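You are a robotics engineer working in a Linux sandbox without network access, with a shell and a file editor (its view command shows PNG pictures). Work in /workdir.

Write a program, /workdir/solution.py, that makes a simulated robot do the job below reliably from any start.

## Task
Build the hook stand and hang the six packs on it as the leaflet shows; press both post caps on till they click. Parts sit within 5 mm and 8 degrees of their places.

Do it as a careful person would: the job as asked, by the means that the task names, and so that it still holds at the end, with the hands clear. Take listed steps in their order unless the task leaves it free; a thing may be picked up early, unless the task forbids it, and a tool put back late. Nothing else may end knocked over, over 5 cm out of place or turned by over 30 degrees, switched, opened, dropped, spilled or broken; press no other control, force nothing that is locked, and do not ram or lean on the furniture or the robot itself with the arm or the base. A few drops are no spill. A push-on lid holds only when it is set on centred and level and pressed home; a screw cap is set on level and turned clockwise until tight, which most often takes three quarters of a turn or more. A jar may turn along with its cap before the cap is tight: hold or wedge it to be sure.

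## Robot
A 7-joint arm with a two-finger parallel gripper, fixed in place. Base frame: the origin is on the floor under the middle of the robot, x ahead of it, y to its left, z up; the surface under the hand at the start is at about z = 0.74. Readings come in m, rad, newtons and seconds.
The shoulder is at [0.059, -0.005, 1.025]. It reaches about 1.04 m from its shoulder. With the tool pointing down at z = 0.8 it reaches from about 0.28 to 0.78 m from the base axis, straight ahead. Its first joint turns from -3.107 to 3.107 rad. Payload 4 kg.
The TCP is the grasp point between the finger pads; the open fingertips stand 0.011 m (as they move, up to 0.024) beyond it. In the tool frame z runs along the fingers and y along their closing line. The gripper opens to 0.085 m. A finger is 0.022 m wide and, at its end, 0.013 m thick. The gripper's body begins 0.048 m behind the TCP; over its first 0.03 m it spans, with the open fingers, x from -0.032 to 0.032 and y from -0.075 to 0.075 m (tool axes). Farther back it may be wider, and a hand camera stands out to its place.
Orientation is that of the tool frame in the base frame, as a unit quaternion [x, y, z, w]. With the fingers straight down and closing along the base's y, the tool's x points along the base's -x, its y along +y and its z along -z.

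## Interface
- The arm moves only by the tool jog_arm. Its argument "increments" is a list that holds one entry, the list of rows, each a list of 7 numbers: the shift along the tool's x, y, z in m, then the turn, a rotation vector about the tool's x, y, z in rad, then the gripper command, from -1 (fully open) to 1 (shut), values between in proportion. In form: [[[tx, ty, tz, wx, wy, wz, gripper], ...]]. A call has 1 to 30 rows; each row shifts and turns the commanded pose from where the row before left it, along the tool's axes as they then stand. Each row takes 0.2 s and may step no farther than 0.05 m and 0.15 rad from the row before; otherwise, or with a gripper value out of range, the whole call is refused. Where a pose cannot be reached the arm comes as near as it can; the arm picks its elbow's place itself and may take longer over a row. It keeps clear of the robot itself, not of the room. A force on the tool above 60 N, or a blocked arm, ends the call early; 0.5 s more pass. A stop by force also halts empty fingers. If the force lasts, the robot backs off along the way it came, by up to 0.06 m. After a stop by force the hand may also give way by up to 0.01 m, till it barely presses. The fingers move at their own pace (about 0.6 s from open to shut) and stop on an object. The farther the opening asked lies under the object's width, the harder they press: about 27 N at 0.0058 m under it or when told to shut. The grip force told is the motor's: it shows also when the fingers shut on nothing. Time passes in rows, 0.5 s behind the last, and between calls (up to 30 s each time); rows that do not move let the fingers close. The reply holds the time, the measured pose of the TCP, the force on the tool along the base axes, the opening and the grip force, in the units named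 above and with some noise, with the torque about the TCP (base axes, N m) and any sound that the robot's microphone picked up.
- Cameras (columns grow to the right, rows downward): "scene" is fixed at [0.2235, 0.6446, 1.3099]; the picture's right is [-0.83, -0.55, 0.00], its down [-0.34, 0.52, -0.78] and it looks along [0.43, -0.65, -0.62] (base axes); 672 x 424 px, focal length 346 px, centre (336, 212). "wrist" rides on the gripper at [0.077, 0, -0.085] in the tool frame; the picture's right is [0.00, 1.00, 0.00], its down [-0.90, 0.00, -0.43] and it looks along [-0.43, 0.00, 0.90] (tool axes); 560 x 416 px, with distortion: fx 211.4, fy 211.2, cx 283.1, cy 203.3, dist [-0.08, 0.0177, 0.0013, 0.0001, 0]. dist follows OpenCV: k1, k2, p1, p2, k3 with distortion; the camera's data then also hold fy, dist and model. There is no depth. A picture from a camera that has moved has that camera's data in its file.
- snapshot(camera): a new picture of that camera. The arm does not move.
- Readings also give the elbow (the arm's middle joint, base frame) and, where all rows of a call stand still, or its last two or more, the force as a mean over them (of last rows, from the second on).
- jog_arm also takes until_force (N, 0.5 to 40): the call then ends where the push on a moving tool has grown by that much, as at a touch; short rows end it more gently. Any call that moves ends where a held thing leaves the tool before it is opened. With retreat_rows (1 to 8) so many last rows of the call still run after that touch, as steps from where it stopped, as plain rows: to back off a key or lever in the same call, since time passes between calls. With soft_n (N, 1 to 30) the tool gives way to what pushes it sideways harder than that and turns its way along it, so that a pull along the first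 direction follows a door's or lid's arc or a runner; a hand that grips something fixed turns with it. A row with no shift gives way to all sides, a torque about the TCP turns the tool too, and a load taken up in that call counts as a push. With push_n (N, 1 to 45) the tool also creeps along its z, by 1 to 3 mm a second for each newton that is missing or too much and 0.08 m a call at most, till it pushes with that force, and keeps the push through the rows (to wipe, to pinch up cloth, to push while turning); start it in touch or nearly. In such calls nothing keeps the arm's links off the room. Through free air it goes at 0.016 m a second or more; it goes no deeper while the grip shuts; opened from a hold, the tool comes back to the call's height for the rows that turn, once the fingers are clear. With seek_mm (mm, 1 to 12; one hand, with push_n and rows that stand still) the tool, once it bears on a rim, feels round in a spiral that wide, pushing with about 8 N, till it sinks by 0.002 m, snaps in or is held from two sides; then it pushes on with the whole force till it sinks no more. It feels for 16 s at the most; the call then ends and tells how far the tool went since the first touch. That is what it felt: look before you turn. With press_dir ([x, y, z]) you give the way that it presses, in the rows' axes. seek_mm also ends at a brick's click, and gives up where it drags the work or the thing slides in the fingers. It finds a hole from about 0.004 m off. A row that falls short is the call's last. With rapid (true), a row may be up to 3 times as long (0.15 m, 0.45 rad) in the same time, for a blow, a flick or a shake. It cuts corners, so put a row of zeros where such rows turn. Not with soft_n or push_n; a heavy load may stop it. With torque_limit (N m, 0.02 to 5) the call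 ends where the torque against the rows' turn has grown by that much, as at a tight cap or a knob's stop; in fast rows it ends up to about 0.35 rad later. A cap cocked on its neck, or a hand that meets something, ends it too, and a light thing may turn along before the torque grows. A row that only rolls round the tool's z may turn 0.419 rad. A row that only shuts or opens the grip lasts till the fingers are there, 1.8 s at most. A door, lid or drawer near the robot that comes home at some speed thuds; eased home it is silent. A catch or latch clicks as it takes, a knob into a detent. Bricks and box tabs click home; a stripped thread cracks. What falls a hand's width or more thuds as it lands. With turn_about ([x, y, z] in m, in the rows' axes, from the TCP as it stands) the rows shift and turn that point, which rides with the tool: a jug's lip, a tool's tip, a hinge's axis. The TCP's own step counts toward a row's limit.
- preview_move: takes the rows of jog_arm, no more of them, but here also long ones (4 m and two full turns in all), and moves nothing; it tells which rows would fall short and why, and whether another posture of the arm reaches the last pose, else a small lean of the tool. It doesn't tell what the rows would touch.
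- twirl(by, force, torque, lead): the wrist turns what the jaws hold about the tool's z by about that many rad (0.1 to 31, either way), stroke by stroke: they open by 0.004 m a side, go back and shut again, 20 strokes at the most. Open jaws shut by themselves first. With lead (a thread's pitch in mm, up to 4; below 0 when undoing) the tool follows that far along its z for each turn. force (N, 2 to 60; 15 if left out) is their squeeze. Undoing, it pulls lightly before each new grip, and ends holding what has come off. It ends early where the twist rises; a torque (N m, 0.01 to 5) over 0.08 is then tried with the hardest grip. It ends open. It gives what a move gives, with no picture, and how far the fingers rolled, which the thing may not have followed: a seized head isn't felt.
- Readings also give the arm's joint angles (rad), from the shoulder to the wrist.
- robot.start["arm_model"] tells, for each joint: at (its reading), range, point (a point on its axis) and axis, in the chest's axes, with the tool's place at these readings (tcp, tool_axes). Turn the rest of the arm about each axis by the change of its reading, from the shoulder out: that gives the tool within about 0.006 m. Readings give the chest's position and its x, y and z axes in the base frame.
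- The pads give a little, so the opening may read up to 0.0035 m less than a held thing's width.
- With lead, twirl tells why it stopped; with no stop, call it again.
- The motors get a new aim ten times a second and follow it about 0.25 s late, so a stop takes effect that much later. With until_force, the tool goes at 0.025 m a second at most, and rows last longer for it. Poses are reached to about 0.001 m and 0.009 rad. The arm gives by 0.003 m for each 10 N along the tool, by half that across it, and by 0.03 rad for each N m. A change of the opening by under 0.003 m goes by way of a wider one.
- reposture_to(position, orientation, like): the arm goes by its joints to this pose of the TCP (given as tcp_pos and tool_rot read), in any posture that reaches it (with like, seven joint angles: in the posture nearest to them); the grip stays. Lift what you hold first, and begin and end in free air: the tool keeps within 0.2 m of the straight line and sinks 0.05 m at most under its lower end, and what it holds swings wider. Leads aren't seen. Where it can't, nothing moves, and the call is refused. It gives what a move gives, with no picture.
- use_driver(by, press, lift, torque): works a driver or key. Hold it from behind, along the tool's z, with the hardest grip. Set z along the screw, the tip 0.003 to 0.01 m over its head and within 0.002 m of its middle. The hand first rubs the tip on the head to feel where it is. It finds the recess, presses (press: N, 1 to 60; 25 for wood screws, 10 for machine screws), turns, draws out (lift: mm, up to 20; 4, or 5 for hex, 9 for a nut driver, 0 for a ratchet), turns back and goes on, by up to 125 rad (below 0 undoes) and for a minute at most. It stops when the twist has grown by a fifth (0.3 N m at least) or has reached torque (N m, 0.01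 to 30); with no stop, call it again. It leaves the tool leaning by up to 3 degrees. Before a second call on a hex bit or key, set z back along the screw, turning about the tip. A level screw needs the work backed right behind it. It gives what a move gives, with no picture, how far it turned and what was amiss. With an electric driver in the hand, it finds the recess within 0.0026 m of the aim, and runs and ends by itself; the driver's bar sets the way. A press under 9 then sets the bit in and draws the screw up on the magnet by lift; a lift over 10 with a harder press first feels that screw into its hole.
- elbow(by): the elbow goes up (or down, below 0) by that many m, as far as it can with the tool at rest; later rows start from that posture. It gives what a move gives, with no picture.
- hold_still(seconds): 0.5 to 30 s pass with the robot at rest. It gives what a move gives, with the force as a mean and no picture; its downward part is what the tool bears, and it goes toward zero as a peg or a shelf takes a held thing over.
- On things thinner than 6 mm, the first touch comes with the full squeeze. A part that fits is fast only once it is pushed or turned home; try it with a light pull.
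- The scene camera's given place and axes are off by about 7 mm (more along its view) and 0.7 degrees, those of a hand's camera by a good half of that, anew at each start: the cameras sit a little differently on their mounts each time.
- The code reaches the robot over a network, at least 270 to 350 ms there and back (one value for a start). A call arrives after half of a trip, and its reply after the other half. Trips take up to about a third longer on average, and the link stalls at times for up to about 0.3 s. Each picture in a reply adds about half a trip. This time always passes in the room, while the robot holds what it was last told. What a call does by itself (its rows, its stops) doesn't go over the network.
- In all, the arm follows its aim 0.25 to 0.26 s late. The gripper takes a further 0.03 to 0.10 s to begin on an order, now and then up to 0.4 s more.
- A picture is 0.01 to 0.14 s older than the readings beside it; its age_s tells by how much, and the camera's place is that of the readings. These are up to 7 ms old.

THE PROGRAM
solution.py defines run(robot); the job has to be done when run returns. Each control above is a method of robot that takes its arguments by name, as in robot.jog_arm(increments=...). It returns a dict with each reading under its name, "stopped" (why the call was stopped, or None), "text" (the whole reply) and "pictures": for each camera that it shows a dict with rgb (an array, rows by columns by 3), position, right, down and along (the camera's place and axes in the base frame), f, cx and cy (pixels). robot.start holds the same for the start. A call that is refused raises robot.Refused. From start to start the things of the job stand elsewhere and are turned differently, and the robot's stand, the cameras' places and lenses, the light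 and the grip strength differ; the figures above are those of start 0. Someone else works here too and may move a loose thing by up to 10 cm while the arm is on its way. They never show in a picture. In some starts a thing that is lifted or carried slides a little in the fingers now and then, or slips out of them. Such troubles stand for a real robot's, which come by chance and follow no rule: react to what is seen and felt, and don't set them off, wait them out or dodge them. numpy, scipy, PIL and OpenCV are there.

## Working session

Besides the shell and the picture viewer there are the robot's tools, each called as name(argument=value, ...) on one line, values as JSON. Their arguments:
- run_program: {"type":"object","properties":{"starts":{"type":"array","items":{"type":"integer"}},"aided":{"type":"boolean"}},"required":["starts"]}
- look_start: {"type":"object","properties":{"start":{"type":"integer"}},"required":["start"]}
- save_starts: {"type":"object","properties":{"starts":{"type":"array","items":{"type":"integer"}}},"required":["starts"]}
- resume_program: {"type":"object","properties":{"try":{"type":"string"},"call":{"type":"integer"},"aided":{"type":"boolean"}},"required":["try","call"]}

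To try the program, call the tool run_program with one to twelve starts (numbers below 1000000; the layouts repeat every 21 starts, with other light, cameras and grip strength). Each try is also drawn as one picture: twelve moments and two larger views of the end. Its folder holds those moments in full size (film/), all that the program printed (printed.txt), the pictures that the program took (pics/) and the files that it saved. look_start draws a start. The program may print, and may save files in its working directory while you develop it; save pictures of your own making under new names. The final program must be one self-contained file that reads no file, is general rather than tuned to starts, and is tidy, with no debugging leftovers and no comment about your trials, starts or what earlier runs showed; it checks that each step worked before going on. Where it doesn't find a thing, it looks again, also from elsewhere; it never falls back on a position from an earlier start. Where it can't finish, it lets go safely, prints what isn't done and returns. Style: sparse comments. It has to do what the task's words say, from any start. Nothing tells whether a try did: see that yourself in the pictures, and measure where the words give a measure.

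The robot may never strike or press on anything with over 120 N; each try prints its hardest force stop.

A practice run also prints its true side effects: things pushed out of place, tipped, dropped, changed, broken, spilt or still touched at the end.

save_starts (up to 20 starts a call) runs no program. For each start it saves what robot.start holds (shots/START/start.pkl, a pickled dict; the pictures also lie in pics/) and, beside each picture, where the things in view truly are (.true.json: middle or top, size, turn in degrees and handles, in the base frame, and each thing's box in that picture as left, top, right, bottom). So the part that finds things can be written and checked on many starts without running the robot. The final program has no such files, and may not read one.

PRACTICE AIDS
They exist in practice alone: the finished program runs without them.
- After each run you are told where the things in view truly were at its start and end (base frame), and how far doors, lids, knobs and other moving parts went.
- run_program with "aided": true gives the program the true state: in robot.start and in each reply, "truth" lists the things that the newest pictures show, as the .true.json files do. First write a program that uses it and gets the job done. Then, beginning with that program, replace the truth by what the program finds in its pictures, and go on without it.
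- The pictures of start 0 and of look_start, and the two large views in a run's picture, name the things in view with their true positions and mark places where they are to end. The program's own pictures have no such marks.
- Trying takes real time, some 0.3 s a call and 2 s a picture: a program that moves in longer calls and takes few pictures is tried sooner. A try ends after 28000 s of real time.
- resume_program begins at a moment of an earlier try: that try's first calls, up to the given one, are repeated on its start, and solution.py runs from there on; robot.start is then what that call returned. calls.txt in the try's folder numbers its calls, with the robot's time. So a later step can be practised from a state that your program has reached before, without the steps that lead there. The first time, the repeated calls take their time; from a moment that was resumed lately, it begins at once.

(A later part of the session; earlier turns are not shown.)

```bash
cd /workdir; cat src/a_geom.py src/b_models.py src/c_vision.py
```

```text
"""Builds the hook stand and hangs the six packs on it as the leaflet shows."""
import functools
import itertools

import cv2
import numpy as np
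from scipy import ndimage
from scipy.sparse import csgraph
from scipy.spatial import ConvexHull
from scipy.spatial.transform import Rotation

MM = 1e-3
DEG = np.pi / 180
X, Y, Z = np.eye(3)
TABLE = 0.74


# ---------------------------------------------------------------- poses

def unit(v):
    v = np.asarray(v, float)
    return v / np.maximum(np.linalg.norm(v, axis=-1, keepdims=True), 1e-12)


def pose(p=(0, 0, 0), R=np.eye(3)):
    p, R = np.asarray(p, float), np.asarray(R, float)
    T = np.zeros(np.broadcast_shapes(p.shape[:-1], R.shape[:-2]) + (4, 4))
    T[..., :3, :3], T[..., :3, 3], T[..., 3, 3] = R, p, 1
    return T


def turn(vector):
    return Rotation.from_rotvec(vector).as_matrix()


def rot(axis, angle):
    return pose(R=turn(np.multiply.outer(angle, axis)))


def at(x=0.0, y=0.0, z=0.0):
    """A shift given in millimetres."""
    return pose(np.array([x, y, z]) * MM)


def inv(T):
    R = np.swapaxes(T[..., :3, :3], -1, -2)
    return pose(-(R @ T[..., :3, 3:])[..., 0], R)


def apply(T, points):
    points = np.asarray(points, float)
    if points.ndim == 1:
        return T[..., :3, :3] @ points + T[..., :3, 3]
    return points @ np.swapaxes(T[..., :3, :3], -1, -2) + T[..., None, :3, 3]


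def shifted(T, d):
    return pose(d) @ T


def lifted(T, mm):
    return shifted(T, Z * mm * MM)


def twist(T):
    return np.r_[T[:3, 3], Rotation.from_matrix(T[:3, :3]).as_rotvec()]


def untwist(x):
    return pose(x[..., :3], turn(x[..., 3:]))


def apart(A, B):
    x = twist(inv(A) @ B)
    return np.linalg.norm(x[:3]), np.linalg.norm(x[3:])


def heading(v):
    return np.arctan2(v[..., 1], v[..., 0])


def wrap(angle):
    return (angle + np.pi) % (2 * np.pi) - np.pi


def axes_from(z, x):
    z = unit(z)
    x = unit(x - z * (z @ x))
    return np.array([x, np.cross(z, x), z]).T


def between(A, B, n):
    """The n poses that lead evenly from A to B."""
    s = np.arange(1, n + 1)[:, None] / n
    x = twist(inv(A) @ B)
    return A @ untwist(s * x)


# ---------------------------------------------------------------- shapes (given in millimetres)

class Solid:
    """A convex piece: its faces as half-spaces, and its edges with the faces that meet there."""

    def __init__(self, corners):
        self.corners = np.asarray(corners, float).reshape(-1, 3) * MM
        hull = ConvexHull(self.corners)
        eq = hull.equations
        same = (eq[:, :3] @ eq[:, :3].T > 1 - 1e-7).argmax(1)
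        self.planes = eq[np.unique(same)]
        self.triangles, self.normals = self.corners[hull.simplices], eq[:, :3]
        self.edges = [(*self.corners[np.delete(hull.simplices[i], k)], eq[i, :3], eq[j, :3])
                      for i, row in enumerate(hull.neighbors) for k, j in enumerate(row) if same[i] < same[j]]
        self.outline = np.concatenate([np.linspace(a, b, 2 + int(np.linalg.norm(b - a) / 0.04)) for a, b, _, _ in self.edges])


def box(x, y, z):
    span = [v if isinstance(v, tuple) else (-v, v) for v in (x, y, z)]
    return Solid(list(itertools.product(*span)))


def rod(points, radii, sides=20):
    """A round piece with the given radii at the given points of its axis."""
    points = np.array(points, float)
    angle = np.arange(sides) * 2 * np.pi / sides
    ring = np.c_[np.cos(angle), np.sin(angle)] @ axes_from(points[-1] - points[0], X)[:, :2].T * 1.005
    return Solid(points[:, None] + ring * np.reshape(radii, (-1, 1, 1)))


def upright(x, y, heights, radii):
    return rod([(x, y, z) for z in heights], radii)


def slab(half, outline, x=0):
    return Solid([(x + s * half, y, z) for s in (-1, 1) for y, z in outline])


class Shape:
    """A set of solids with points along their edges and over their faces.

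    Marks are printed edges: (point, point, face normal, way out of the part's colour).
    """

    def __init__(self, solids, marks=(), step=2.5, patch=6.0, paint=None):
        self.solids = solids
        self.planes = np.concatenate([s.planes for s in solids])
        self.first = np.cumsum([0] + [len(s.planes) for s in solids[:-1]])
        self.corners = np.concatenate([s.corners for s in solids])
        self.centre = (self.corners.min(0) + self.corners.max(0)) / 2
        self.radius = np.linalg.norm(self.corners - self.centre, axis=1).max()
        if step:
            self._sample_edges(marks, step * MM)
        if patch:
            self._sample_faces(patch * MM, paint)

    def depth(self, points):
        return np.maximum.reduceat(points @ self.planes[:, :3].T + self.planes[:, 3], self.first, axis=1)

    def _sample_edges(self, marks, step):
        rows = []
        lines = [(k, *e) for k, s in enumerate(self.solids) for e in s.edges]
        for k, a, b, n, m in lines + [(-1, np.array(a) * MM, np.array(b) * MM, n, m) for a, b, n, m in marks]:
            count = max(1, round(np.linalg.norm(b - a) / step))
            rows += [np.r_[a + (b - a) * (i + 0.5) / count, unit(b - a), n, m, k] for i in range(count)]
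        rows = np.array(rows)
        depth = self.depth(rows[:, :3])
        depth[np.arange(len(rows)), rows[:, 12].astype(int)] = 1
        rows = rows[(depth.min(1) > 0.1 * MM) | (rows[:, 12] < 0)]
        self.edge, self.along, self.side_a, self.side_b = np.split(rows[:, :12], 4, axis=1)
        self.mark = rows[:, 12] < 0
        self.sharp = (self.side_a * self.side_b).sum(1) < 0.8

    def _sample_faces(self, patch, paint):
        rows = []
        for k, s in enumerate(self.solids):
            area = np.linalg.norm(np.cross(*np.swapaxes(s.triangles[:, 1:] - s.triangles[:, :1], 0, 1)), axis=1) / 2
            count = max(4, round(area.sum() / patch ** 2))
            i = np.arange(count) + 0.5
            face = np.searchsorted(np.cumsum(area), i / count * area.sum())
            u, v = np.sqrt(i * 0.7548777 % 1)[:, None], (i * 0.5698403 % 1)[:, None]
            a, b, c = np.swapaxes(s.triangles[face], 0, 1)
            p = a * (1 - u) + u * (b * (1 - v) + c * v)
            depth = self.depth(p)
            depth[:, k] = 1
            rows.append(np.c_[p, s.normals[face] * area.sum() / count][depth.min(1) > 0.1 * MM])
        self.skin, self.skin_area = np.split(np.concatenate(rows), 2, axis=1)
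        self.tint = paint(self.skin / MM, unit(self.skin_area)) if paint else np.ones(len(self.skin))

    def blocks(self, eye, points, grow=0.0, short=1.5 * MM):
        """Which of the sight lines from eye to the points pass through the shape."""
        ray = points - eye
        rate = ray @ self.planes[:, :3].T
        rate[np.abs(rate) < 1e-12] = 1e-12
        t = -(self.planes[:, :3] @ eye + self.planes[:, 3] - grow) / rate
        enter = np.maximum.reduceat(np.where(rate < 0, t, 0), self.first, axis=1)
        leave = np.minimum.reduceat(np.where(rate > 0, t, np.inf), self.first, axis=1)
        return ((enter < leave) & (enter < 1 - short / np.linalg.norm(ray, axis=1)[:, None])).any(1)


def ring_marks(centre, radius, normal, sides=16):
    R = axes_from(normal, X)
    angle = np.arange(2 * sides + 1) * np.pi / sides
    way = np.c_[np.cos(angle), np.sin(angle)] @ R[:, :2].T
    points = np.array(centre) + way * radius / np.cos(np.pi / sides)
    return [(points[i], points[i + 2], normal, -way[i + 1]) for i in range(0, 2 * sides, 2)]


POST_X, POST_Y, PLATE, SOCKET_TOP = 128, 40, 6, 46
POST_LENGTH, SHOULDER = 194, 150
NOTCH_FLOOR, CLIP_DEPTH = 24, 22
HOLE_Z, HOLE_RADIUS, ROD_RADIUS = 83, 7, 2.5
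ROD = np.array([[0, -6.4, 8], [0, -88.4, 8], [0, -100.5, 15]])

BASE = Shape([box(150, 75, (0, PLATE))] + [upright(s * POST_X, POST_Y, (PLATE, SOCKET_TOP), 15) for s in (-1, 1)],
             step=5, patch=0)
STRIP = Shape([box(135, (-69, -47), (PLATE - 0.1, PLATE))], step=5, patch=8)
POST = Shape([upright(0, 0, (0, SHOULDER), 8), upright(0, 0, (SHOULDER, POST_LENGTH - 5, POST_LENGTH), (5, 5, 3))], step=4)
BAR = Shape([box(117, 3, (0, NOTCH_FLOOR))] + [upright(s * POST_X, 0, (0, 30), 11.5) for s in (-1, 1)]
            + [Solid([(x, y, z) for y in (-3, 3) for x, z in
                      ((a, NOTCH_FLOOR), (b, NOTCH_FLOOR), (a + 2, 29), (b - 2, 29))])
               for a, b in ((-119, -91), (-69, -51), (-29, -11), (11, 29), (51, 69), (91, 119))], step=4)
CAP = Shape([upright(0, 0, (0, 16, 20), (11, 11, 7))], patch=4)
HOOK = Shape([slab(9.5, [(s * 6.4, 0), (s * 5.6, 0), (s * 3.4, 4), (s * 3.4, CLIP_DEPTH), (s * 6.4, CLIP_DEPTH)])
              for s in (-1, 1)]
             + [box(9.5, 6.4, (CLIP_DEPTH, 25)), box(9.5, 3, (25, 41)),
                rod(ROD[:2], ROD_RADIUS), rod(ROD[1:], ROD_RADIUS)], step=2, patch=4)
PACK = Shape([box(25, 10, (0, 66)), box(25, 1, (66, 98))],
             [m for s in (-1, 1) for m in ring_marks((0, s, HOLE_Z), HOLE_RADIUS, s * Y)
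              + [((-24, s * 10, z), (24, s * 10, z), s * Y, way) for z, way in ((12, Z), (42, -Z))]],
             paint=lambda p, n: 1.0 - (np.abs(n[:, 1]) > 0.9) * ((p[:, 2] < 66) | (np.hypot(p[:, 0], p[:, 2] - HOLE_Z) < HOLE_RADIUS)))
PRINT = Shape([box(25, 10, (0, 66))], step=0, patch=9, paint=lambda p, n: 0.8 * (np.abs(n[:, 1]) > 0.9))
SIGN = Shape([box(95, 2, (47, 97))] + [box((x - w, x + w), d, z) for x in (-40, 40)
                                       for w, d, z in ((10, 6.4, (0, 25)), (6, 3, (25, 47)))], step=0)
SIGN_FACE = Shape([box(95, 2, (47, 97))], [((-94, 2 * s, z), (94, 2 * s, z), s * Y, way) for s in (-1, 1) for z, way in ((83, Z), (97, -Z))],
                  step=4, patch=8, paint=lambda p, n: 1.0 - (np.abs(n[:, 1]) > 0.9) * (p[:, 2] > 83))
PLATE_FACE = Shape([box(150, (-45, 75), (0, PLATE))], step=0, patch=14)


def bulk(*solids):
    return Shape(solids, step=0, patch=0)


TRAY_FACE = Shape([box(160, 115, (0, 8))], step=8, patch=25)
TRAY = bulk(box(160, 115, (0, 8)), box((127, 133), 106, (8, 48)), *[box((x - 2, x + 2), 110, (8, 12)) for x in (-41, -68, -111, -139)])
RACK = bulk(box((-95, 145), (165, 275), (0, 12)), *[box((x - 4, x + 4), (163, 277), (8, 64)) for x in range(-75, 126, 50)])
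SHELVES = bulk(box((-75, 160), (310, 800), (0, 450)), box((-175, -75), (335, 800), (0, 300)), box((230, 450), (345, 800), (0, 300)))
NEXT_BENCH = bulk(box((-220, 700), (-1500, -830), (0, 70)))
BOARD_FACE = Shape([box(160, 100, (0, 8))], step=8, patch=25)
HOLDERS = [at(x, -62, 8) for x in (40, 120)]
BOARD = bulk(box(160, 100, (0, 8)), box(62, (2, 8), (8, 34)), *[upright(x, 70, (8, 34), 5) for x in (-128, 128)],
             *[upright(x, -62, (8, 34), 13) for x in (40, 120)])


def on_sheet(y, up, **options):
    return Shape([Solid([(0.45 * s + d, v, 0.893 * s) for v in y for s in up for d in (0, 0.5)])], **options)


PANEL = on_sheet((-168, -32), (13, 83), step=5, patch=10)
MARGIN = on_sheet((-25, 40), (5, 90), step=0, patch=14)
LEAFLET = bulk(Solid([(x, y, z) for y in (-213, 213) for x, z in ((-4, 0), (128, 270), (195, 0))]))
GROUND = bulk(box(3000, 3000, (-100, 0)))


def finger_tip(opening):
    """How far the fingertips stand beyond the TCP, in mm, at an opening in mm."""
    return np.sqrt(57.5 ** 2 - (opening / 2 - 5.7) ** 2) - 33


def link(half, a, b, r):
    angle = np.arange(8) * np.pi / 4
    return slab(half, [(y + r * np.cos(t), z + r * np.sin(t)) for y, z in (a, b) for t in angle])


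MOUNT = pose(np.array([77, 0, -84.6]) * MM, axes_from([-0.4303, 0, 0.9027], Y))


def hand_solids(opening):
    a, tip = opening / 2, finger_tip(opening)
    finger = [slab(11, [(a, tip), (a + 8, tip), (a + 13, tip - 5), (a + 13, tip - 38), (a, tip - 38)]),
              slab(14, [(a + 2, tip - 36), (a + 14, tip - 30), (a + 32, tip - 49), (a + 28, tip - 57), (a + 2, tip - 50)]),
              link(19.5, (13.2, -77.5), (a + 7.5, tip - 45), 7.5),
              link(14, (62, -89.5), (68, -39), 6.5), link(11, (30.6, -83.5), (62, -89.5), 7)]
    camera = Solid(apply(MOUNT, box(18, 22, (-28, -1)).corners) / MM)
    return (finger + [Solid(s.corners * [1, -1, 1] / MM) for s in finger]
            + [box(30, 38, (-100, -56)), rod([(0, 0, -85), (0, 0, -150)], (38, 44), 12), camera,
               box((35, 80), 22, (-135, -108)), box((40, 82), 46, (-190, -135)), box((-58, -35), 20, (-135, -95))])


# ---------------------------------------------------------------- pictures

def soft(x, edge, width):
    return np.clip((x - edge) / width + 0.5, 0, 1)


# For each colour: a plain contrast that falls at its border, and how surely a pixel has it.
CONTRAST = {
    'blue': lambda r, g, b: b - r,
    'green': lambda r, g, b: g - (r + r + b) / 3,
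    'orange': lambda r, g, b: r - g,
    'red': lambda r, g, b: r - g,
    'yellow': lambda r, g, b: (g - b) * 0.8,
    'dark': lambda r, g, b: -(r + g) / 2,
    'wood': lambda r, g, b: (r - b) - 0.25 * r,
}
MATCH = {
    'blue': lambda r, g, b: soft((b - r) / (b + 15), 0.27, 0.2) * soft((b - g) / (b + 15), 0.15, 0.15),
    'green': lambda r, g, b: soft((g - np.maximum(r, b)) / (g + 15), 0.15, 0.16),
    'orange': lambda r, g, b: soft((r - g) / (r + 15), 0.3, 0.12) * soft((g - b) / (r + 15), 0.12, 0.08)
    * soft((r - g) / (np.abs(r - b) + 4), 0.5, 0.08),
    'blue print': lambda r, g, b: soft((b - r) / (b + 15), 0.12, 0.12),
    'green print': lambda r, g, b: soft((g - r) / (g + 15), 0.04, 0.08) * soft((g - b) / (g + 15), 0.05, 0.06),
    'orange print': lambda r, g, b: soft((r - g) / (r + 15), 0.16, 0.1) * soft((r - g) / (np.abs(r - b) + 4), 0.5, 0.08),
    'red': lambda r, g, b: soft((r - g) / (r + 15), 0.42, 0.2) * (1 - soft((g - b) / (r + 15), 0.14, 0.08)),
    'yellow': lambda r, g, b: soft((g - b) / (g + 15), 0.5, 0.12) * soft(g / (r + 1), 0.75, 0.08) * soft(r / (g + 1), 0.8, 0.1),
    'dark': lambda r, g, b: (1 - soft(r, 95, 40)) * (1 - soft(np.abs(r - b) + np.abs(r - g), 42, 20)),
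    'slate': lambda r, g, b: (1 - soft(r, 140, 40)) * (1 - soft(np.abs(r - b) + np.abs(r - g), 18, 14)),
    'wood': lambda r, g, b: soft((r - b) / (r + 10), 0.3, 0.12) * (1 - soft(np.abs((r - g) / (r + 10) - 0.21), 0.15, 0.06)),
    'paper': lambda r, g, b: soft(b / (r + 1), 0.89, 0.05) * soft(g, 95, 40),
}
VIVID = ('blue', 'green', 'orange', 'red', 'yellow')
HANDS = {}
RANDOM = np.random.default_rng(0)


def hand_shape(opening):
    key = int(round(opening))
    if key not in HANDS:
        HANDS[key] = Shape(hand_solids(key), step=0, patch=0)
    return HANDS[key]


class Lens:
    """What is learnt about the hand camera: how it really sits, its colour gains and what the fingers hide."""

    def __init__(self):
        self.fix, self.gain, self.hidden = np.eye(4), np.ones(3, np.float32), {}


class Picture:
    def __init__(self, data, lens, opening=85.0):
        self.raw, self.lens, self.opening = np.ascontiguousarray(data['rgb'], np.uint8), lens, opening
        self.given = pose(data['position'], axes_from(data['along'], np.array(data['right'])))
        self.focal = np.array([data['f'], data.get('fy', data['f'])])
        self.middle = np.array([data['cx'], data['cy']])
        self.dist = np.array(data.get('dist', np.zeros(5)), float)
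        self.cache = {}

    @property
    def T(self):
        return self.given @ self.lens.fix

    @property
    def tool(self):
        return self.given @ inv(MOUNT)

    def layer(self, kind, colour=None):
        if (kind, colour) not in self.cache:
            rgb = self.raw * self.lens.gain
            if kind == 'match':
                rgb = cv2.GaussianBlur(rgb, (0, 0), 0.6)
            table = MATCH if kind == 'match' else CONTRAST
            self.cache[kind, colour] = table[colour](*np.moveaxis(rgb, 2, 0)).astype(np.float32) if colour else rgb
        return self.cache[kind, colour]

    def chrome(self):
        """Bare metal mirrors the ceiling, so it shows as narrow streaks that are bluer than the bench."""
        r, g, b = np.moveaxis(cv2.GaussianBlur(self.raw * self.lens.gain, (0, 0), 0.7), 2, 0)
        blue = (b + 8) / (0.6 * r + 0.4 * g + 8)
        width = int(np.clip(self.focal[0] * 0.011 / (self.T[2, 3] - TABLE), 4, 20)) * 2 + 1
        around, dim = (cv2.morphologyEx(v, cv2.MORPH_OPEN, np.ones((width, width), np.uint8)) for v in (blue, g))
        on_bench = soft(blue - around, 0.03 + 0.3 * np.maximum(0.86 - around, 0), 0.04) * soft(blue, 0.72, 0.1)
        return np.maximum(on_bench * soft(g, 95, 30), soft(g / (dim + 10), 1.45, 0.3) * soft(blue, 0.92, 0.06) * soft(g, 85, 30))

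    def evidence(self, colour):
        """From 1 where a pixel has the colour to -1 where it has not; 0 where something may stand in front."""
        if colour not in self.cache:
            match = self.chrome() if colour == 'chrome' else self.layer('match', colour)
            own = colour.split()[0]
            if own != colour:
                width = int(np.clip(self.focal[0] * 0.012 / (self.T[2, 3] - TABLE - 0.03), 3, 30)) * 2 + 1
                match = cv2.morphologyEx(match, cv2.MORPH_CLOSE, np.ones((width, width), np.uint8))
                match = np.maximum(match, 0.4 * self.layer('match', 'paper'))
            front = np.maximum.reduce([self.layer('match', c) for c in VIVID + ('dark',) * (own in ('wood', 'paper')) if c != own])
            front = cv2.dilate(front, np.ones((3, 3))) * (1 - match * (colour in VIVID))
            self.cache[colour] = (2 * match - 1) * self.clear * (1 - front)
        return self.cache[colour]

    def pixels(self, points):
        T = self.T
        return self.project(*np.moveaxis((points - T[:3, 3]) @ T[:3, :3], -1, 0))

    def project(self, x, y, z):
        scale = 1 / np.maximum(z, 1e-3)
        x, y = x * scale, y * scale
        rr = np.minimum(x * x + y * y, 9)
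        k1, k2, p1, p2, k3, fx, fy, cx, cy = np.r_[self.dist, self.focal, self.middle].tolist()
        gain = 1 + rr * (k1 + rr * (k2 + rr * k3)) + 2 * (p1 * y + p2 * x)
        uv = np.stack([(x * gain + p2 * rr) * fx + cx, (y * gain + p1 * rr) * fy + cy], -1)
        uv[rr >= 9] = -1e4
        return uv

    def rays(self, uv):
        flat = cv2.undistortPointsIter((np.reshape(uv, (-1, 1, 2)) - self.middle) / self.focal, np.eye(3), self.dist,
                                       None, None, (3, 20, 1e-8))[:, 0]
        return unit(np.c_[flat, np.ones(len(flat))])

    @staticmethod
    def sample(image, uv, outside=0.0):
        flat = uv.reshape(-1, 2).astype(np.float32)
        grid = np.resize(flat, (-(-len(flat) // 1024), 1024, 2))
        out = cv2.remap(image, grid, None, cv2.INTER_LINEAR, borderValue=(outside,) * 3)
        return out.reshape((-1,) + image.shape[2:])[:len(flat)].reshape(uv.shape[:-1] + image.shape[2:])

    @property
    def clear(self):
        """1 where the hand does not hide the room."""
        key = round(self.opening / 2) * 2
        if key not in self.lens.hidden:
            h, w = self.raw.shape[:2]
            uv = np.mgrid[:h // 4, :w // 4][::-1].reshape(2, -1).T * 4 + 1.5
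            eye = MOUNT @ self.lens.fix
            free = ~bulk(*hand_shape(key).solids[:12]).blocks(eye[:3, 3], apply(eye, self.rays(uv)), 2.5 * MM)
            self.lens.hidden[key] = cv2.resize(free.reshape(h // 4, w // 4).astype(np.float32), (w, h))
        return self.lens.hidden[key]

    def in_frame(self, uv, border=3):
        h, w = self.raw.shape[:2]
        return (uv[..., 0] > border) & (uv[..., 0] < w - 1 - border) & (uv[..., 1] > border) & (uv[..., 1] < h - 1 - border)

    def hides(self, points, others=()):
        eye = self.T[:3, 3]
        hidden = self.sample(self.clear, self.pixels(points)) < 0.999 if len(points) else np.zeros(0, bool)
        if hidden.any():
            back = inv(self.tool)
            hidden[hidden] = hand_shape(self.opening).blocks(apply(back, eye + 0.01 * self.T[:3, 2]), apply(back, points[hidden]), 1 * MM, 0)
        rays = unit(points - eye)
        for shape, T in others:
            to = apply(T, shape.centre) - eye
            near = to @ to - (rays @ to) ** 2 < (shape.radius + 2 * MM) ** 2
            if near.any():
                back = inv(T)
                hidden[near] |= shape.blocks(apply(back, eye), apply(back, points[near]), 1 * MM, 3 * MM)
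        return hidden


# ---------------------------------------------------------------- fitting shapes to pictures

def edge_profiles(shape, colour, T, pic, steps, others):
    """The shape's visible edge points, how each shifts across its edge in the picture as it moves, and
    how strong an edge the picture has at the given pixel offsets from it."""
    colour = colour if colour in CONTRAST else None
    eye = apply(inv(T), pic.T[:3, 3])
    sight = shape.edge - eye
    front_a, front_b = (shape.side_a * sight).sum(1) < 0, (shape.side_b * sight).sum(1) < 0
    rim = (front_a != front_b) & ~shape.mark
    crease = front_a & front_b & shape.sharp & ~shape.mark & (colour is None)
    keep = np.nonzero(rim | crease | shape.mark & ((shape.side_a * unit(sight)).sum(1) < -0.2))[0]
    keep = keep[pic.in_frame(pic.pixels(apply(T, shape.edge[keep])))]
    across = np.cross(unit(sight[keep]), shape.along[keep])
    wide = np.linalg.norm(across, axis=1) > 0.25
    keep, across = keep[wide], unit(across[wide])
    out = np.where(shape.mark[keep, None], shape.side_b[keep], shape.side_a[keep] + shape.side_b[keep])
    across *= np.sign((across * out).sum(1))[:, None]
    local = shape.edge[keep]
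    seen = ~shape.blocks(eye, local, -0.1 * MM) & ~pic.hides(apply(T, local), others)
    if colour:
        seen &= shape.mark[keep] | ~shape.blocks(eye, local + across * 1.5 * MM, short=-1)
    points, keep, across = apply(T, local[seen]), keep[seen], across[seen] @ T[:3, :3].T
    if not len(points):
        return points, points, np.zeros((0, len(steps)), np.float32)
    uv = pic.pixels(points)
    slope = np.stack([pic.pixels(points + d * 1e-5) - uv for d in np.eye(3)], -1) / 1e-5
    tangent = unit(np.einsum('nij,nj->ni', slope, shape.along[keep] @ T[:3, :3].T))
    normal = tangent[:, ::-1] * [1, -1]
    normal *= np.sign(np.einsum('ni,nij,nj->n', normal, slope, across))[:, None]
    spots = uv[:, None] + steps[:, None] * normal[:, None]
    profile = sum(pic.sample(pic.layer('contrast', colour), spots + side * tangent[:, None]) for side in (-1, 0, 1)) / 3
    rise = ndimage.gaussian_filter1d(profile, 1.2, axis=1, order=1, mode='nearest') * 2
    response = np.maximum(-rise, 0) if colour else np.sqrt((rise ** 2).mean(2))
    return points, np.einsum('ni,nij->nj', normal, slope), response * pic.in_frame(spots, 2)


def pixel_steps(span):
    return np.arange(-np.ceil(span) - 2, np.ceil(span) + 2.1, 0.5, dtype=np.float32)


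def edge_matches(shape, colour, T, pic, span, others=()):
    """Like edge_profiles, but gives the offset and the firmness of the best edge within span pixels."""
    steps = pixel_steps(span)
    points, slope, response = edge_profiles(shape, colour, T, pic, steps, others)
    before, here, after, steps = response[:, :-2], response[:, 1:-1], response[:, 2:], steps[1:-1]
    peak = (here >= before) & (here > after) & (np.abs(steps) <= span)
    merit = (peak * here) ** (1.0 if colour in CONTRAST else 0.5) * np.exp(-(steps / span) ** 2)
    i, k = np.arange(len(points)), merit.argmax(1)
    a, b, c = before[i, k], here[i, k], after[i, k]
    offset = steps[k] + 0.25 * np.clip((a - c) / np.minimum(a - 2 * b + c, -1e-6), -1, 1)
    return points, slope, offset, soft(b, 4, 5) * (merit[i, k] > 0)


def motion_rows(points, slope, T):
    g, p = slope @ T[:3, :3], apply(inv(T), points)
    return np.c_[g, np.cross(p, g)]


def robust_step(J, offset, weight, span, stiffness, pull, stops=None):
    """The motion that best explains the offsets; stops are rows and gaps that may not fall below zero."""
    x, scale, pressed = np.zeros(J.shape[1]), span, False
    rows, gaps = stops or (np.zeros((0, len(x))), np.zeros(0))
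    for _ in range(5):
        w = weight / (1 + ((offset - J @ x) / scale) ** 2) ** 2
        pressed = pressed | (gaps + rows @ x < -0.3 * MM)
        firm = rows.T * pressed * 3e8 / max(pressed.sum(), 1)
        x = np.linalg.solve((J.T * w) @ J + firm @ rows + np.diag(stiffness), (J.T * w) @ offset - firm @ gaps + pull)
        scale = max(scale * 0.7, 0.7)
    return x


def best_overlay(J, response, steps, sigma, stops):
    """The motion, of about sigma at most, that lays the edge points best on the picture's edges."""
    merit = (response / (response + 5)).astype(np.float32)
    first = np.arange(len(J))[:, None] * len(steps)
    J, rows, gaps = (J * sigma * 2).astype(np.float32), stops[0] * sigma, stops[1][:, None]
    found = []
    for _ in range(3):
        mean, spread = np.zeros(6), np.eye(6)
        for blur in np.geomspace(steps[-1] / 3, 0.5, 9):
            eased = cv2.GaussianBlur(cv2.dilate(merit, np.ones((1, 2 * int(blur) + 1))), (0, 1), 1.5 * blur)
            x = RANDOM.multivariate_normal(mean, spread, 200, method='cholesky').T
            k = np.clip(J @ x.astype(np.float32) + len(steps) / 2, 0, len(steps) - 1).astype(np.intp)
            score = eased.take(first + k).mean(0) - 0.004 * (x ** 2).sum(0) - 25 * np.maximum(-gaps - rows @ x, 0).max(0, initial=0)
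            best = x[:, np.argsort(-score)[:20]]
            mean, spread = best.mean(1), 0.85 * np.cov(best) + 0.2 * spread
        found.append((score.max(), mean * sigma))
    return max(found, key=lambda f: f[0])[1]


def fit(looks, T, pics, loose, frame=None, others=(), ground=None, reach=0):
    """Refines the pose T by the edges in the pictures; gives it and the share of its edges that were found.

    loose says in mm and degrees, along the axes of frame, how far the pose may well be off. With reach, a search
    over that many pixels comes first. ground gives the points of a pose that may not sink and their room below.
    """
    start, frame = T, T if frame is None else frame
    rel, sigma = inv(T) @ frame, np.array(loose) * np.repeat([MM, DEG], 3)
    for k, span in enumerate([reach] * bool(reach) + [3, 2, 2]):
        F, wide = T @ rel, reach and k == 0
        found = [edge_profiles(shape, colour, T, pic, pixel_steps(span), others) if wide else
                 edge_matches(shape, colour, T, pic, span, others) for shape, colour in looks for pic in pics]
        if sum(len(f[0]) for f in found) < 8:
            return start, 0.0
        points, slope, *seen = (np.concatenate(f) for f in zip(*found))
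        feet, gaps = ground(T) if ground else (np.zeros((0, 3)), np.zeros(0))
        J, stops = motion_rows(points, slope, F), (motion_rows(feet, np.tile(Z, (len(feet), 1)), F), gaps)
        if wide:
            some = slice(None, None, len(J) // 500 + 1)
            x = best_overlay(J[some], seen[0][some], pixel_steps(span), sigma, stops)
        else:
            x = robust_step(J, *seen, span * 0.6, 6 / sigma ** 2, 6 / sigma ** 2 * twist(inv(F) @ frame), stops)
        T = F @ untwist(x) @ inv(rel)
    return T, float(np.mean(seen[1] * np.exp(-(seen[0] - J @ x) ** 2)))


def calibrate(lens, things, pics):
    """Finds how the hand camera sits, from things that lie flat on the table, seen from many sides."""
    poses = [T for _, T in things]
    for span in (8, 6, 4, 3, 2, 2, 2):
        blocks, offsets, weights = [], [], []
        for k, (looks, _) in enumerate(things):
            for (shape, colour), pic in itertools.product(looks, pics):
                points, slope, offset, firmness = edge_matches(shape, colour, poses[k], pic, span)
                J = np.zeros((len(points), 6 + 6 * len(things)))
                J[:, :6] = -motion_rows(points, slope, pic.T)
                J[:, 6 + 6 * k:12 + 6 * k] = motion_rows(points, slope, poses[k])
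                blocks.append(J), offsets.append(offset), weights.append(firmness)
        stiff = 6 / np.r_[[3 * MM] * 3, [0.4 * DEG] * 3, [1, 1, 0.5 * MM, 0.1 * DEG, 0.1 * DEG, 1] * len(things)] ** 2
        error = np.concatenate([twist(inv(lens.fix))] + [
            twist(inv(T) @ pose([*T[:2, 3], TABLE]) @ rot(Z, heading(T[:3, 0]))) for T in poses])
        x = robust_step(*map(np.concatenate, (blocks, offsets, weights)), span * 0.6, stiff, stiff * error)
        lens.fix = lens.fix @ untwist(x[:6])
        poses = [T @ untwist(d) for T, d in zip(poses, x[6:].reshape(-1, 6))]
    lens.hidden.clear()
    return poses


def balance(lens, pics, points, floor=0.0):
    """Sets the camera's colour gains so that the bench at the points comes out in its usual beige.

    floor is the share of the points that may show the darker floor instead.
    """
    rgb = []
    for pic in pics:
        uv = pic.pixels(points)
        seen = pic.in_frame(uv) & (pic.sample(pic.clear, uv) > 0.99)
        rgb.append(pic.sample(cv2.blur(pic.raw.astype(np.float32), (3, 3)), uv)[seen])
    rgb = np.concatenate(rgb) + 1
    hue = np.log(rgb[:, [0, 2]] / rgb[:, [1]])
    plain = (np.abs(hue - [0.1, -0.1]) < 0.25).all(1) & (rgb.max(1) < 250) & (rgb.min(1) > 55)
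    if plain.sum() < 50:
        return
    plain &= rgb[:, 1] >= np.quantile(rgb[plain, 1], floor)
    rgb, hue = rgb[plain], hue[plain]
    counts, reds, blues = np.histogram2d(*hue.T, 50, ((-0.15, 0.35), (-0.35, 0.15)))
    counts = ndimage.gaussian_filter(counts, 1.5) * np.exp(-((blues[:-1] + 0.17) / 0.17) ** 2)
    i, j = np.unravel_index(counts.argmax(), counts.shape)
    bench = np.linalg.norm(hue - [reds[i] + 0.005, blues[j] + 0.005], axis=1) < 0.035
    lens.gain = (np.array([190, 180, 160]) / np.median(rgb[bench], 0)).astype(np.float32)
    for pic in pics:
        pic.cache.clear()
```

```bash
cd /workdir; cat src/c_x_find.py src/d_kin.py src/e_world.py
```

```text
# ---------------------------------------------------------------- finding things

def tilted(axis, *degrees):
    return [rot(axis, d * DEG) for d in degrees]


class Kind:
    """A sort of thing: its body, its outlines and coloured areas, and the ways in which it may rest."""

    def __init__(self, name, body, edges, areas=None, rests=(np.eye(4),), twins=(), turns=24, flat=False, spots=None):
        self.name, self.body, self.edges, self.rests, self.flat = name, body, edges, rests, flat
        self.twins = np.array([np.eye(4), *twins])
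        self.some_twins = self.twins[::len(self.twins) // 8 or 1]
        self.areas = []
        for shape, colour in areas or edges:
            shown = np.nonzero(shape.tint > 0)[0]
            some = shown[::len(shown) // 130 + 1]
            self.areas.append((shape.skin[some], shape.skin_area[some] * shape.tint[some, None] * len(shown) / len(some), colour))
        self.resting = self._resting(rests, turns)
        arms = np.linalg.norm(np.cross((body.corners - body.centre)[:, None], np.eye(3)), axis=2).max(0)
        size = np.ptp(body.corners, axis=0)
        self.length = np.eye(3)[size.argmax()] * (size.max() > 1.8 * np.median(size))
        self.loose = (8, 8, 0.1, 0.02, 0.02, 3) if flat else (4, 4, 4, *np.clip(6 * MM / arms / DEG, 2, 12))
        self.spots = self.areas[0][0][::len(self.areas[0][0]) // 20 + 1] if spots is None else np.array(spots) * MM

    def aligned(self, T, like):
        """Of the poses that look the same as T, the one nearest to like."""
        if len(self.twins) > 2:
            return pose(T[:3, 3], axes_from(T[:3, 2], like[:3, 0]))
        return min((T @ twin for twin in self.twins), key=lambda A: apart(A, like)[1])

    def off(self, T, goal):
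        """How far the middle of the thing at T is from the goal, and how far it is turned."""
        middle = pose(self.body.centre)
        return apart(self.aligned(T, goal) @ middle, goal @ middle)

    def overlaps(self, A, B):
        return np.mean(self.body.depth(apply(inv(B) @ A, shape_cloud(self.body).points.reshape(-1, 3))).min(1) < 2 * MM) > 0.25

    def _resting(self, rests, turns):
        poses, ways = [], []
        for (way, rest), lift in itertools.product(enumerate(rests), (0,) if self.flat else (0, 8 * MM)):
            alike = sum(abs((rest @ twin @ inv(rest))[2, 2] - 1) < 1e-6 for twin in self.twins)
            for k in range(-(-turns // alike)):
                T = rot(Z, k * 2 * np.pi / turns) @ rest @ pose(-self.body.centre)
                T[2, 3] += lift - apply(T, self.body.corners)[:, 2].min()
                poses.append(T), ways.append(way)
        return np.array(poses), np.array(ways)


HALF_TURN = [rot(Z, np.pi)]
ROUND = tilted(Z, *range(15, 360, 15))
KINDS = {kind.name: kind for kind in [
    Kind('base', BASE, [(BASE, 'dark'), (STRIP, 'yellow')], [(STRIP, 'yellow'), (PLATE_FACE, 'slate')], turns=48, flat=True),
    Kind('tray', TRAY, [(TRAY_FACE, 'wood')], twins=HALF_TURN, flat=True),
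    Kind('board', BOARD, [(BOARD_FACE, 'wood')], twins=HALF_TURN, flat=True),
    Kind('leaflet', LEAFLET, [(PANEL, 'dark')], [(PANEL, 'dark'), (MARGIN, 'paper')], flat=True),
    Kind('post', POST, [(POST, 'chrome')], rests=tilted(X, 0, 90), twins=ROUND, turns=48,
         spots=[(0, 0, z) for z in range(5, 190, 12)]),
    Kind('bar', BAR, [(BAR, 'dark')], rests=tilted(X, 0, 90, 180), twins=HALF_TURN, turns=72,
         spots=[(x, 0, z) for x in np.linspace(-128, 128, 11) for z in (8, 20)]),
    Kind('cap', CAP, [(CAP, 'red')], rests=tilted(X, 0, 90, 180), twins=ROUND, turns=8),
    Kind('hook', HOOK, [(HOOK, 'chrome')], rests=[rot(X, 0.06)] + tilted(Y, 90, -90), turns=48,
         spots=[ROD[0] + s * (ROD[1] - ROD[0]) for s in np.linspace(0.1, 1, 11)] + [(ROD[1] + ROD[2]) / 2]
         + [(x, 0, z) for x in (-5, 5) for z in (22, 36)]),
    Kind('sign', SIGN, [(SIGN_FACE, 'yellow')], None, tilted(X, 0, 90), HALF_TURN, 36),
    *[Kind(colour, PACK, [(PACK, colour)], [(PACK, colour), (PRINT, colour + ' print')],
           tilted(X, 0, 25, 50, 85) + tilted(Y, 90), HALF_TURN, 16)
      for colour in ('blue', 'orange', 'green')]]}


class Judge:
    """Marks poses of a kind by how well its colours fill its outline in the pictures; about 1 at best."""

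    def __init__(self, kind, pics, others, floors=()):
        self.kind, self.pics, self.others, self.floors = kind, pics, others, floors
        self.images = {}

    def image(self, pic, colour):
        if (pic, colour) not in self.images:
            self.images[pic, colour] = pic.evidence(colour) * blank_out(pic, self.others)
        return self.images[pic, colour]

    def cover(self, poses, pics):
        score, whole, centre = np.zeros(len(poses)), 0.0, self.kind.body.centre
        for (points, areas, colour), pic in itertools.product(self.kind.areas, pics):
            rel = inv(pic.T) @ poses
            eye = inv(rel)[:, :3, 3] - centre
            shown = np.maximum(eye @ areas.T - (areas * (points - centre)).sum(1), 0) / (eye ** 2).sum(1, keepdims=True)
            uv = pic.project(*np.swapaxes(rel[:, :3].astype(np.float32) @ np.c_[points, np.ones(len(points))].T.astype(np.float32), 0, 1))
            score += (shown * pic.sample(self.image(pic, colour), uv)).sum(1)
            whole += shown[0] @ (0.05 + pic.sample(np.abs(self.image(pic, colour)), uv[0]))
        return score / whole

    def polish(self, T, pics, spread=1.0):
        """Jiggles the pose T towards the best cover."""
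        body, loose = self.kind.body, not self.kind.flat
        shift, spin = max(6 * MM, 0.09 * body.radius), np.clip(0.012 / body.radius, 0.08, 0.22)
        sigma = np.array([shift, shift, 5 * MM * loose, spin * loose, spin * loose, spin]) * spread
        T = T @ pose(body.centre)
        for _ in range(7):
            x = RANDOM.normal(size=(80, 6)) * sigma
            x[0] = 0
            poses = pose(T[:3, 3] + x[:, :3], turn(x[:, 3:]) @ T[:3, :3]) @ pose(-body.centre)
            sunk = np.maximum(TABLE - 1 * MM - (poses[:, 2, :3] @ body.corners.T).min(1) - poses[:, 2, 3], 0)
            poses[:, 2, 3] += sunk
            x[:, 2] += sunk
            best = x[np.argsort(-self.cover(poses, pics))[:8]]
            step = best.mean(0)
            T = pose(T[:3, 3] + step[:3], turn(step[3:]) @ T[:3, :3])
            sigma = (0.35 * sigma + 0.5 * np.sqrt(best.var(0) + 0.5 * step ** 2)) * (sigma > 0)
        return T @ pose(-body.centre)

    def ground(self, T):
        """The low corners of the thing at T, and how far they are above what lies under them."""
        points = apply(T, self.kind.body.corners)
        gaps = points[:, 2] - TABLE
        for shape, F in self.floors:
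            gaps = np.minimum(gaps, (np.abs(apply(inv(F), points)) - shape.solids[0].corners.max(0)).max(1))
        return points[gaps < 15 * MM], gaps[gaps < 15 * MM]

    def fit(self, T, pics, reach=0, loose=None, pivot=None):
        kind = self.kind
        frame = T @ pose(kind.body.centre if pivot is None else pivot)
        return fit(kind.edges, T, pics, loose or kind.loose, frame, self.others, None if kind.flat else self.ground, reach)

    def mark(self, T, share, pics):
        """From 0 to 1. A standing post mirrors the bench, so its colour tells nothing; few things lie upside down."""
        if not share or self.kind.name == 'post' and T[2, 2] > 0.9:
            return 0.7 * share
        return share * soft(self.cover(T[None], pics)[0], 0.2, 1.1) * (0.85 if T[2, 2] < -0.7 else 1)

    def trim(self, T, pics, **options):
        """The pose that the edges give near T, and its mark."""
        found = [self.fit(T, pics, reach, **options) for reach in (0, 10)]
        return max(((T, self.mark(T, share, pics)) for T, share in found), key=lambda f: f[1])

    def near(self, point, yaw=np.eye(4), ways=3):
        """The best pose of a thing that rests about point in whatever way, and its mark."""
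        pics = facing(self.pics, point * [1, 1, 0] + Z * (TABLE + 0.02), 5)
        if not pics:
            return pose(point), 0.0
        poses, rests = self.kind.resting
        shifts = np.r_[[0 * X], rot(Z, np.arange(6) * np.pi / 3)[:, :3, 0], 2 * rot(Z, np.arange(6) * np.pi / 3 + 0.5)[:, :3, 0]]
        shifts = shifts[:max(1, 2000 // len(poses))] * 0.16 * self.kind.body.radius
        poses = pose((shifts + [*point[:2], TABLE])[:, None]) @ yaw @ poses
        poses, rests = poses.reshape(-1, 4, 4), np.tile(rests, len(shifts))
        cover = self.cover(poses, pics)
        if cover.max() < -0.25:
            return poses[0], 0.0
        order = np.argsort(-cover)
        firsts = order[np.sort(np.unique(rests[order], return_index=True)[1])[:ways]]
        poses = np.array([self.polish(T, pics) for T in poses[firsts[cover[firsts] >= cover.max() - 0.25]]])
        cover = self.cover(poses, pics)
        found = max((self.trim(T, pics) for T in poses[cover >= cover.max() - 0.12]), key=lambda f: f[1])
        slides = found[0] @ pose(np.outer([0, *range(-30, 31, 5)], self.kind.length) * MM)
        k = self.cover(slides, pics).argmax()
        return max(found, self.trim(slides[k], pics), key=lambda f: f[1]) if k else found

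    def spots(self, area, count):
        """Places in the area where the kind's colour shows, the likeliest first."""
        kind = self.kind
        images = [self.image(pic, kind.areas[0][2]) for pic in self.pics]
        levels, rim = {}, int(kind.body.radius / area.cell) + 2
        best = np.full(area.size, -np.inf, np.float32)
        for T in kind.resting[0]:
            total = np.zeros(area.size, np.float32)
            for x, y, z in apply(T, kind.spots):
                h, i, j = np.abs(HEIGHTS - z).argmin(), rim + round(x / area.cell), rim + round(y / area.cell)
                if h not in levels:
                    levels[h] = np.pad(cv2.GaussianBlur(area.level(HEIGHTS[h], self.pics, images), (0, 0), 0.7), rim,
                                       constant_values=-0.5)
                total += levels[h][i:i + area.size[0], j:j + area.size[1]]
            np.maximum(best, total / len(kind.spots), out=best)
        best = cv2.GaussianBlur(best, (0, 0), 0.06 * kind.body.radius / area.cell) if kind.areas[0][2] != 'chrome' else best
        reach = int(np.clip(kind.body.radius * 0.4, 0.01, 0.03) / area.cell)
        peaks = np.argwhere((best == ndimage.maximum_filter(best, 2 * reach + 1)) & (best > -0.65))
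        return [area.point(i, j) for i, j in peaks[np.argsort(-best[tuple(peaks.T)])[:count]]]

    def search(self, area, tries, count=1):
        """Things of the kind in the area as (pose, mark), the surest first; it ends at count sure ones."""
        found, kept = [], []
        for point in self.spots(area, tries):
            found.append(self.near(point, pose(R=area.F[:3, :3])))
            kept = []
            for T, mark in sorted(found, key=lambda f: -f[1]):
                if area.holds(apply(T, self.kind.body.centre)) and not any(self.kind.overlaps(T, other) for other, _ in kept):
                    kept.append((T, mark))
            if sum(mark > 0.45 for _, mark in kept) >= count:
                break
        return kept


def blank_out(pic, things):
    """0 where the things (shape, pose) show in the picture, 1 elsewhere."""
    mask = np.ones(pic.raw.shape[:2], np.float32)
    for shape, T in things:
        for solid in shape.solids:
            uv = pic.pixels(apply(T, solid.outline))
            uv = uv[np.abs(uv).max(1) < 2000]
            if len(uv) > 2:
                outline = cv2.convexHull(uv.round().astype(np.int32))
                cv2.fillConvexPoly(mask, outline, 0)
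                cv2.polylines(mask, [outline], True, 0, 2)
    return mask


class Area:
    """A rectangle of the bench, x by y in the frame F, as a grid of cells."""

    def __init__(self, F, x, y, cell=3 * MM):
        self.F, self.cell, (self.corner, self.far) = F, cell, np.array([x, y]).T
        self.size = tuple(int(np.ceil((b - a) / cell / 8)) * 8 for a, b in (x, y))

    def holds(self, point):
        p = apply(inv(self.F), point)[:2]
        return bool(((p > self.corner) & (p < self.far)).all())

    def point(self, i, j, height=0.0):
        x, y, z = np.broadcast_arrays(self.corner[0] + i * self.cell, self.corner[1] + j * self.cell, height)
        p = np.stack([x, y, z], -1)
        return p @ self.F[:3, :3].T + [*self.F[:2, 3], TABLE]

    def points(self, every):
        return self.point(*np.mgrid[:self.size[0]:every, :self.size[1]:every].reshape(2, -1))

    def level(self, height, pics, images):
        """The mean of what the images show at that height over each cell; near pictures count more."""
        total, weight = 0.0, 0.5
        coarse = self.point(*np.mgrid[-4.5:self.size[0] + 4:8, -4.5:self.size[1] + 4:8], height)
        for pic, image in zip(pics, images):
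            near = 1 / np.linalg.norm(coarse - pic.T[:3, 3], axis=2, keepdims=True)
            maps = cv2.resize(np.dstack([pic.pixels(coarse), near]).astype(np.float32), None, fx=8, fy=8)[8:-8, 8:-8]
            uv = np.ascontiguousarray(maps[..., :2])
            total = total + maps[..., 2] * cv2.remap(image, uv, None, cv2.INTER_LINEAR)
            weight = weight + maps[..., 2] * cv2.remap(pic.clear, uv, None, cv2.INTER_LINEAR)
        return total / weight


HEIGHTS = np.array([4, 9, 14, 20, 27, 36, 47, 60, 75, 92, 120, 160, 210]) * MM


def facing(pics, point, count):
    """The nearest few pictures that show the point."""
    around = point + 0.03 * np.array([0 * X, X, -X, Y, -Y, Z, 2 * Z])
    worth = [pic.sample(pic.clear, pic.pixels(around)).mean() ** 2 / np.linalg.norm(pic.T[:3, 3] - point) for pic in pics]
    return [pics[k] for k in np.argsort(worth)[::-1][:count] if worth[k] > 0.3]

# ---------------------------------------------------------------- kinematics

def euler(R, way):
    """Turns about z, y and z that make up R; way is the sign of the middle one."""
    return np.c_[heading(R[:, :, 2] * np.reshape(way, (-1, 1))), way * np.arccos(np.clip(R[:, 2, 2], -1, 1)),
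                 np.arctan2(R[:, 2, 1] * way, -R[:, 2, 0] * way)]


class Kinematics:
    def __init__(self, start):
        m = start['arm_model']
        chest = pose(start['chest position'], np.array(start['chest axes']).T)
        self.lo, self.hi = np.array(m['range']).T
        self.lo, self.hi = self.lo + 0.06, self.hi - 0.06
        tool = chest @ pose(m['tcp'], Rotation.from_matrix(np.array(m['tool_axes']).T).as_matrix())
        self._set(apply(chest, m['point']), unit(np.array(m['axis']) @ chest[:3, :3].T), tool)
        tool, points, axes = self.forward(-np.array([m['at']]))
        self._set(points[0], axes[0], tool[0])
        height = self.points[:, 2]
        self.upper, self.fore, self.hand = height[3] - height[1], height[5] - height[3], tool[0, 2, 3] - height[5]
        self.shoulder = np.r_[self.points[0, :2], height[1]]

    def _set(self, points, axes, tool):
        self.points, self.axes, self.tool = points, axes, tool
        self.skew = np.array([np.cross(np.eye(3), a) for a in axes])

    def forward(self, q):
        R, t = np.tile(np.eye(3), (len(q), 1, 1)), np.zeros((len(q), 3))
        points, axes = [], []
        for K, p, a, angle in zip(self.skew, self.points, self.axes, q.T[:, :, None, None]):
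            points.append(R @ p + t)
            axes.append(R @ a)
            R = R @ (np.eye(3) + np.sin(angle) * K + (1 - np.cos(angle)) * (K @ K))
            t = points[-1] - R @ p
        return pose(t, R) @ self.tool, np.stack(points, 1), np.stack(axes, 1)

    def guesses(self, T):
        """Angles of an arm without offsets, for several swings of the elbow and both ways of the wrist."""
        w = T[:, :3, 3] - self.hand * T[:, :3, 2] - self.shoulder
        far = np.linalg.norm(w, axis=1)
        bend = np.arccos(np.clip((far ** 2 - self.upper ** 2 - self.fore ** 2) / (2 * self.upper * self.fore), -0.9, 0.99))
        lift = np.arccos(w[:, 2] / far) - np.arctan2(self.fore * np.sin(bend), self.upper + self.fore * np.cos(bend))
        found = []
        for swing in (0, 0.25, -0.25, 0.5, -0.5, 0.9, -0.9):
            upper = turn(unit(w) * swing) @ (rot(Z, heading(w)) @ rot(Y, lift))[:, :3, :3]
            wrist = np.swapaxes(upper @ rot(Y, bend)[:, :3, :3], 1, 2) @ T[:, :3, :3] @ self.tool[:3, :3].T
            shoulder = euler(upper, np.where(np.cos(heading(upper[:, :, 2]) - heading(w)) < -0.5, -1, 1))
            found += [np.c_[shoulder, bend, euler(wrist, way)] for way in (1, -1)]
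        return np.stack(found, 1) * np.sign(self.axes[:, 1] + self.axes[:, 2]), far < self.upper + self.fore

    def postures(self, T, near, tries=3):
        """The best few sets of angles for each pose, with their costs; inf where a pose is not reached."""
        q, within = self.guesses(T)
        beyond = np.maximum(np.maximum(self.lo - q, q - self.hi), 0).sum(-1)
        q = np.clip(q, self.lo, self.hi)
        order = np.argsort(self.cost(q, near) + 20 * beyond, axis=1)[:, :tries]
        q = np.take_along_axis(q, order[:, :, None], 1)
        use = within[:, None] & (np.take_along_axis(beyond, order, 1) < 0.2)
        cost = np.full(use.shape, np.inf)
        if use.any():
            q[use], reached = self.solve(T[np.nonzero(use)[0]], q[use], 5, relax=False)
            cost[use] = np.where(reached, self.cost(q[use], near), np.inf)
        return q, cost

    def cost(self, q, near):
        return self.strain(q) + 0.15 * np.abs(q - near).max(-1)

    def solve(self, T, q, rounds=16, relax=True):
        """Angles near q for the poses T, and whether each pose is reached."""
        mid, half = (self.hi + self.lo) / 2, (self.hi - self.lo) / 2
        for k in range(rounds + 1):
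            now, points, axes = self.forward(q)
            spin = Rotation.from_matrix(T[:, :3, :3] @ np.swapaxes(now[:, :3, :3], 1, 2)).as_rotvec()
            error = np.c_[T[:, :3, 3] - now[:, :3, 3], 0.3 * spin]
            if k == rounds:
                return q, np.linalg.norm(error, axis=1) < 1 * MM
            J = np.concatenate([np.cross(axes, now[:, None, :3, 3] - points), 0.3 * axes], 2)
            u = (q - mid) / half
            free = J * (1.02 - np.abs(u) ** 8)[:, :, None]
            back = free @ np.linalg.inv(np.swapaxes(J, 1, 2) @ free + 1e-4 * np.eye(6))
            ease = (-0.25 * u ** 9 - 0.05 * q * (np.arange(7) == 2)) * (relax and k < rounds - 5)
            step = ease + (back @ (error - (ease[:, None] @ J)[:, 0])[:, :, None])[:, :, 0]
            q = np.clip(q + step / np.maximum(1, np.abs(step).max(1, keepdims=True) / 0.35), self.lo, self.hi)

    def strain(self, q):
        """A cost that grows near the joints' ends, the stretched elbow and the straight wrist."""
        room = np.minimum(q - self.lo, self.hi - q)
        return (np.exp(-room / 0.15).sum(-1) + 1.5 * np.exp(-(q[..., 5] / 0.3) ** 2) + 0.3 * np.abs(q[..., 2])
                + 0.6 * (q[..., 5] < 0))


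# ---------------------------------------------------------------- keeping clear

class Cloud:
    """Points over a moving body, in small bunches so that far ones are ruled out at once."""

    def __init__(self, points, size=32):
        bunches = [points]
        while len(bunches[0]) > size:
            order = [b[np.argsort(b[:, np.ptp(b, axis=0).argmax()])] for b in bunches]
            bunches = [half for b in order for half in np.array_split(b, 2)]
        self.points = np.array([b[np.arange(len(bunches[0])) % len(b)] for b in bunches])
        self.centres = self.points.mean(1)
        self.radii = np.linalg.norm(self.points - self.centres[:, None], axis=2).max(1)


CLOUDS = {}


def hand_cloud(opening):
    key = int(round(opening))
    if key not in CLOUDS:
        solids = hand_shape(key).solids
        pads = Shape([solids[0], solids[5]], step=3.5, patch=4.5)
        rest = Shape(solids[1:3] + solids[6:8] + solids[10:], step=0, patch=7)
        CLOUDS[key] = Cloud(np.r_[pads.edge, pads.skin, rest.skin, rest.corners])
    return CLOUDS[key]


def shape_cloud(shape):
    if shape not in CLOUDS:
        dense = Shape(shape.solids, step=0, patch=5)
        CLOUDS[shape] = Cloud(np.r_[dense.skin, dense.corners])
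    return CLOUDS[shape]


def gap(cloud, poses, things, enough=20 * MM):
    """How far the cloud stays from the things (shape, pose) at each of its poses, up to enough."""
    least = np.full(len(poses), enough)
    centres = apply(poses, cloud.centres)
    for shape, T in things:
        near = np.linalg.norm(centres - apply(T, shape.centre), axis=2) - cloud.radii - shape.radius < enough
        i, k = np.nonzero(near)
        if len(i):
            back = inv(T)
            close = shape.depth(apply(back, centres[i, k])).min(1) - cloud.radii[k] < least[i]
            i, k = i[close], k[close]
            for s in range(0, len(i), 400):
                local = apply(back @ poses[i[s:s + 400]], cloud.points[k[s:s + 400]])
                np.minimum.at(least, i[s:s + 400], shape.depth(local.reshape(-1, 3)).reshape(len(local), -1).min(1))
    return least


def arm_gap(joints, things):
    """How far the arm's links stay from the things; joints holds points on its axes."""
    s = np.linspace(0, 1, 7)[:, None]
    points = np.concatenate([joints[:, None, a] * (1 - s) + joints[:, None, b] * s for a, b in ((2, 3), (3, 5), (5, 6))], 1)
    least = np.full(len(points), np.inf)
    for shape, T in things:
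        if (np.linalg.norm(points - apply(T, shape.centre), axis=2) < shape.radius + 0.08).any():
            depth = shape.depth(apply(inv(T), points.reshape(-1, 3))).reshape(len(points), -1)
            least = np.minimum(least, depth.min(1) - 0.05)
    return least
```

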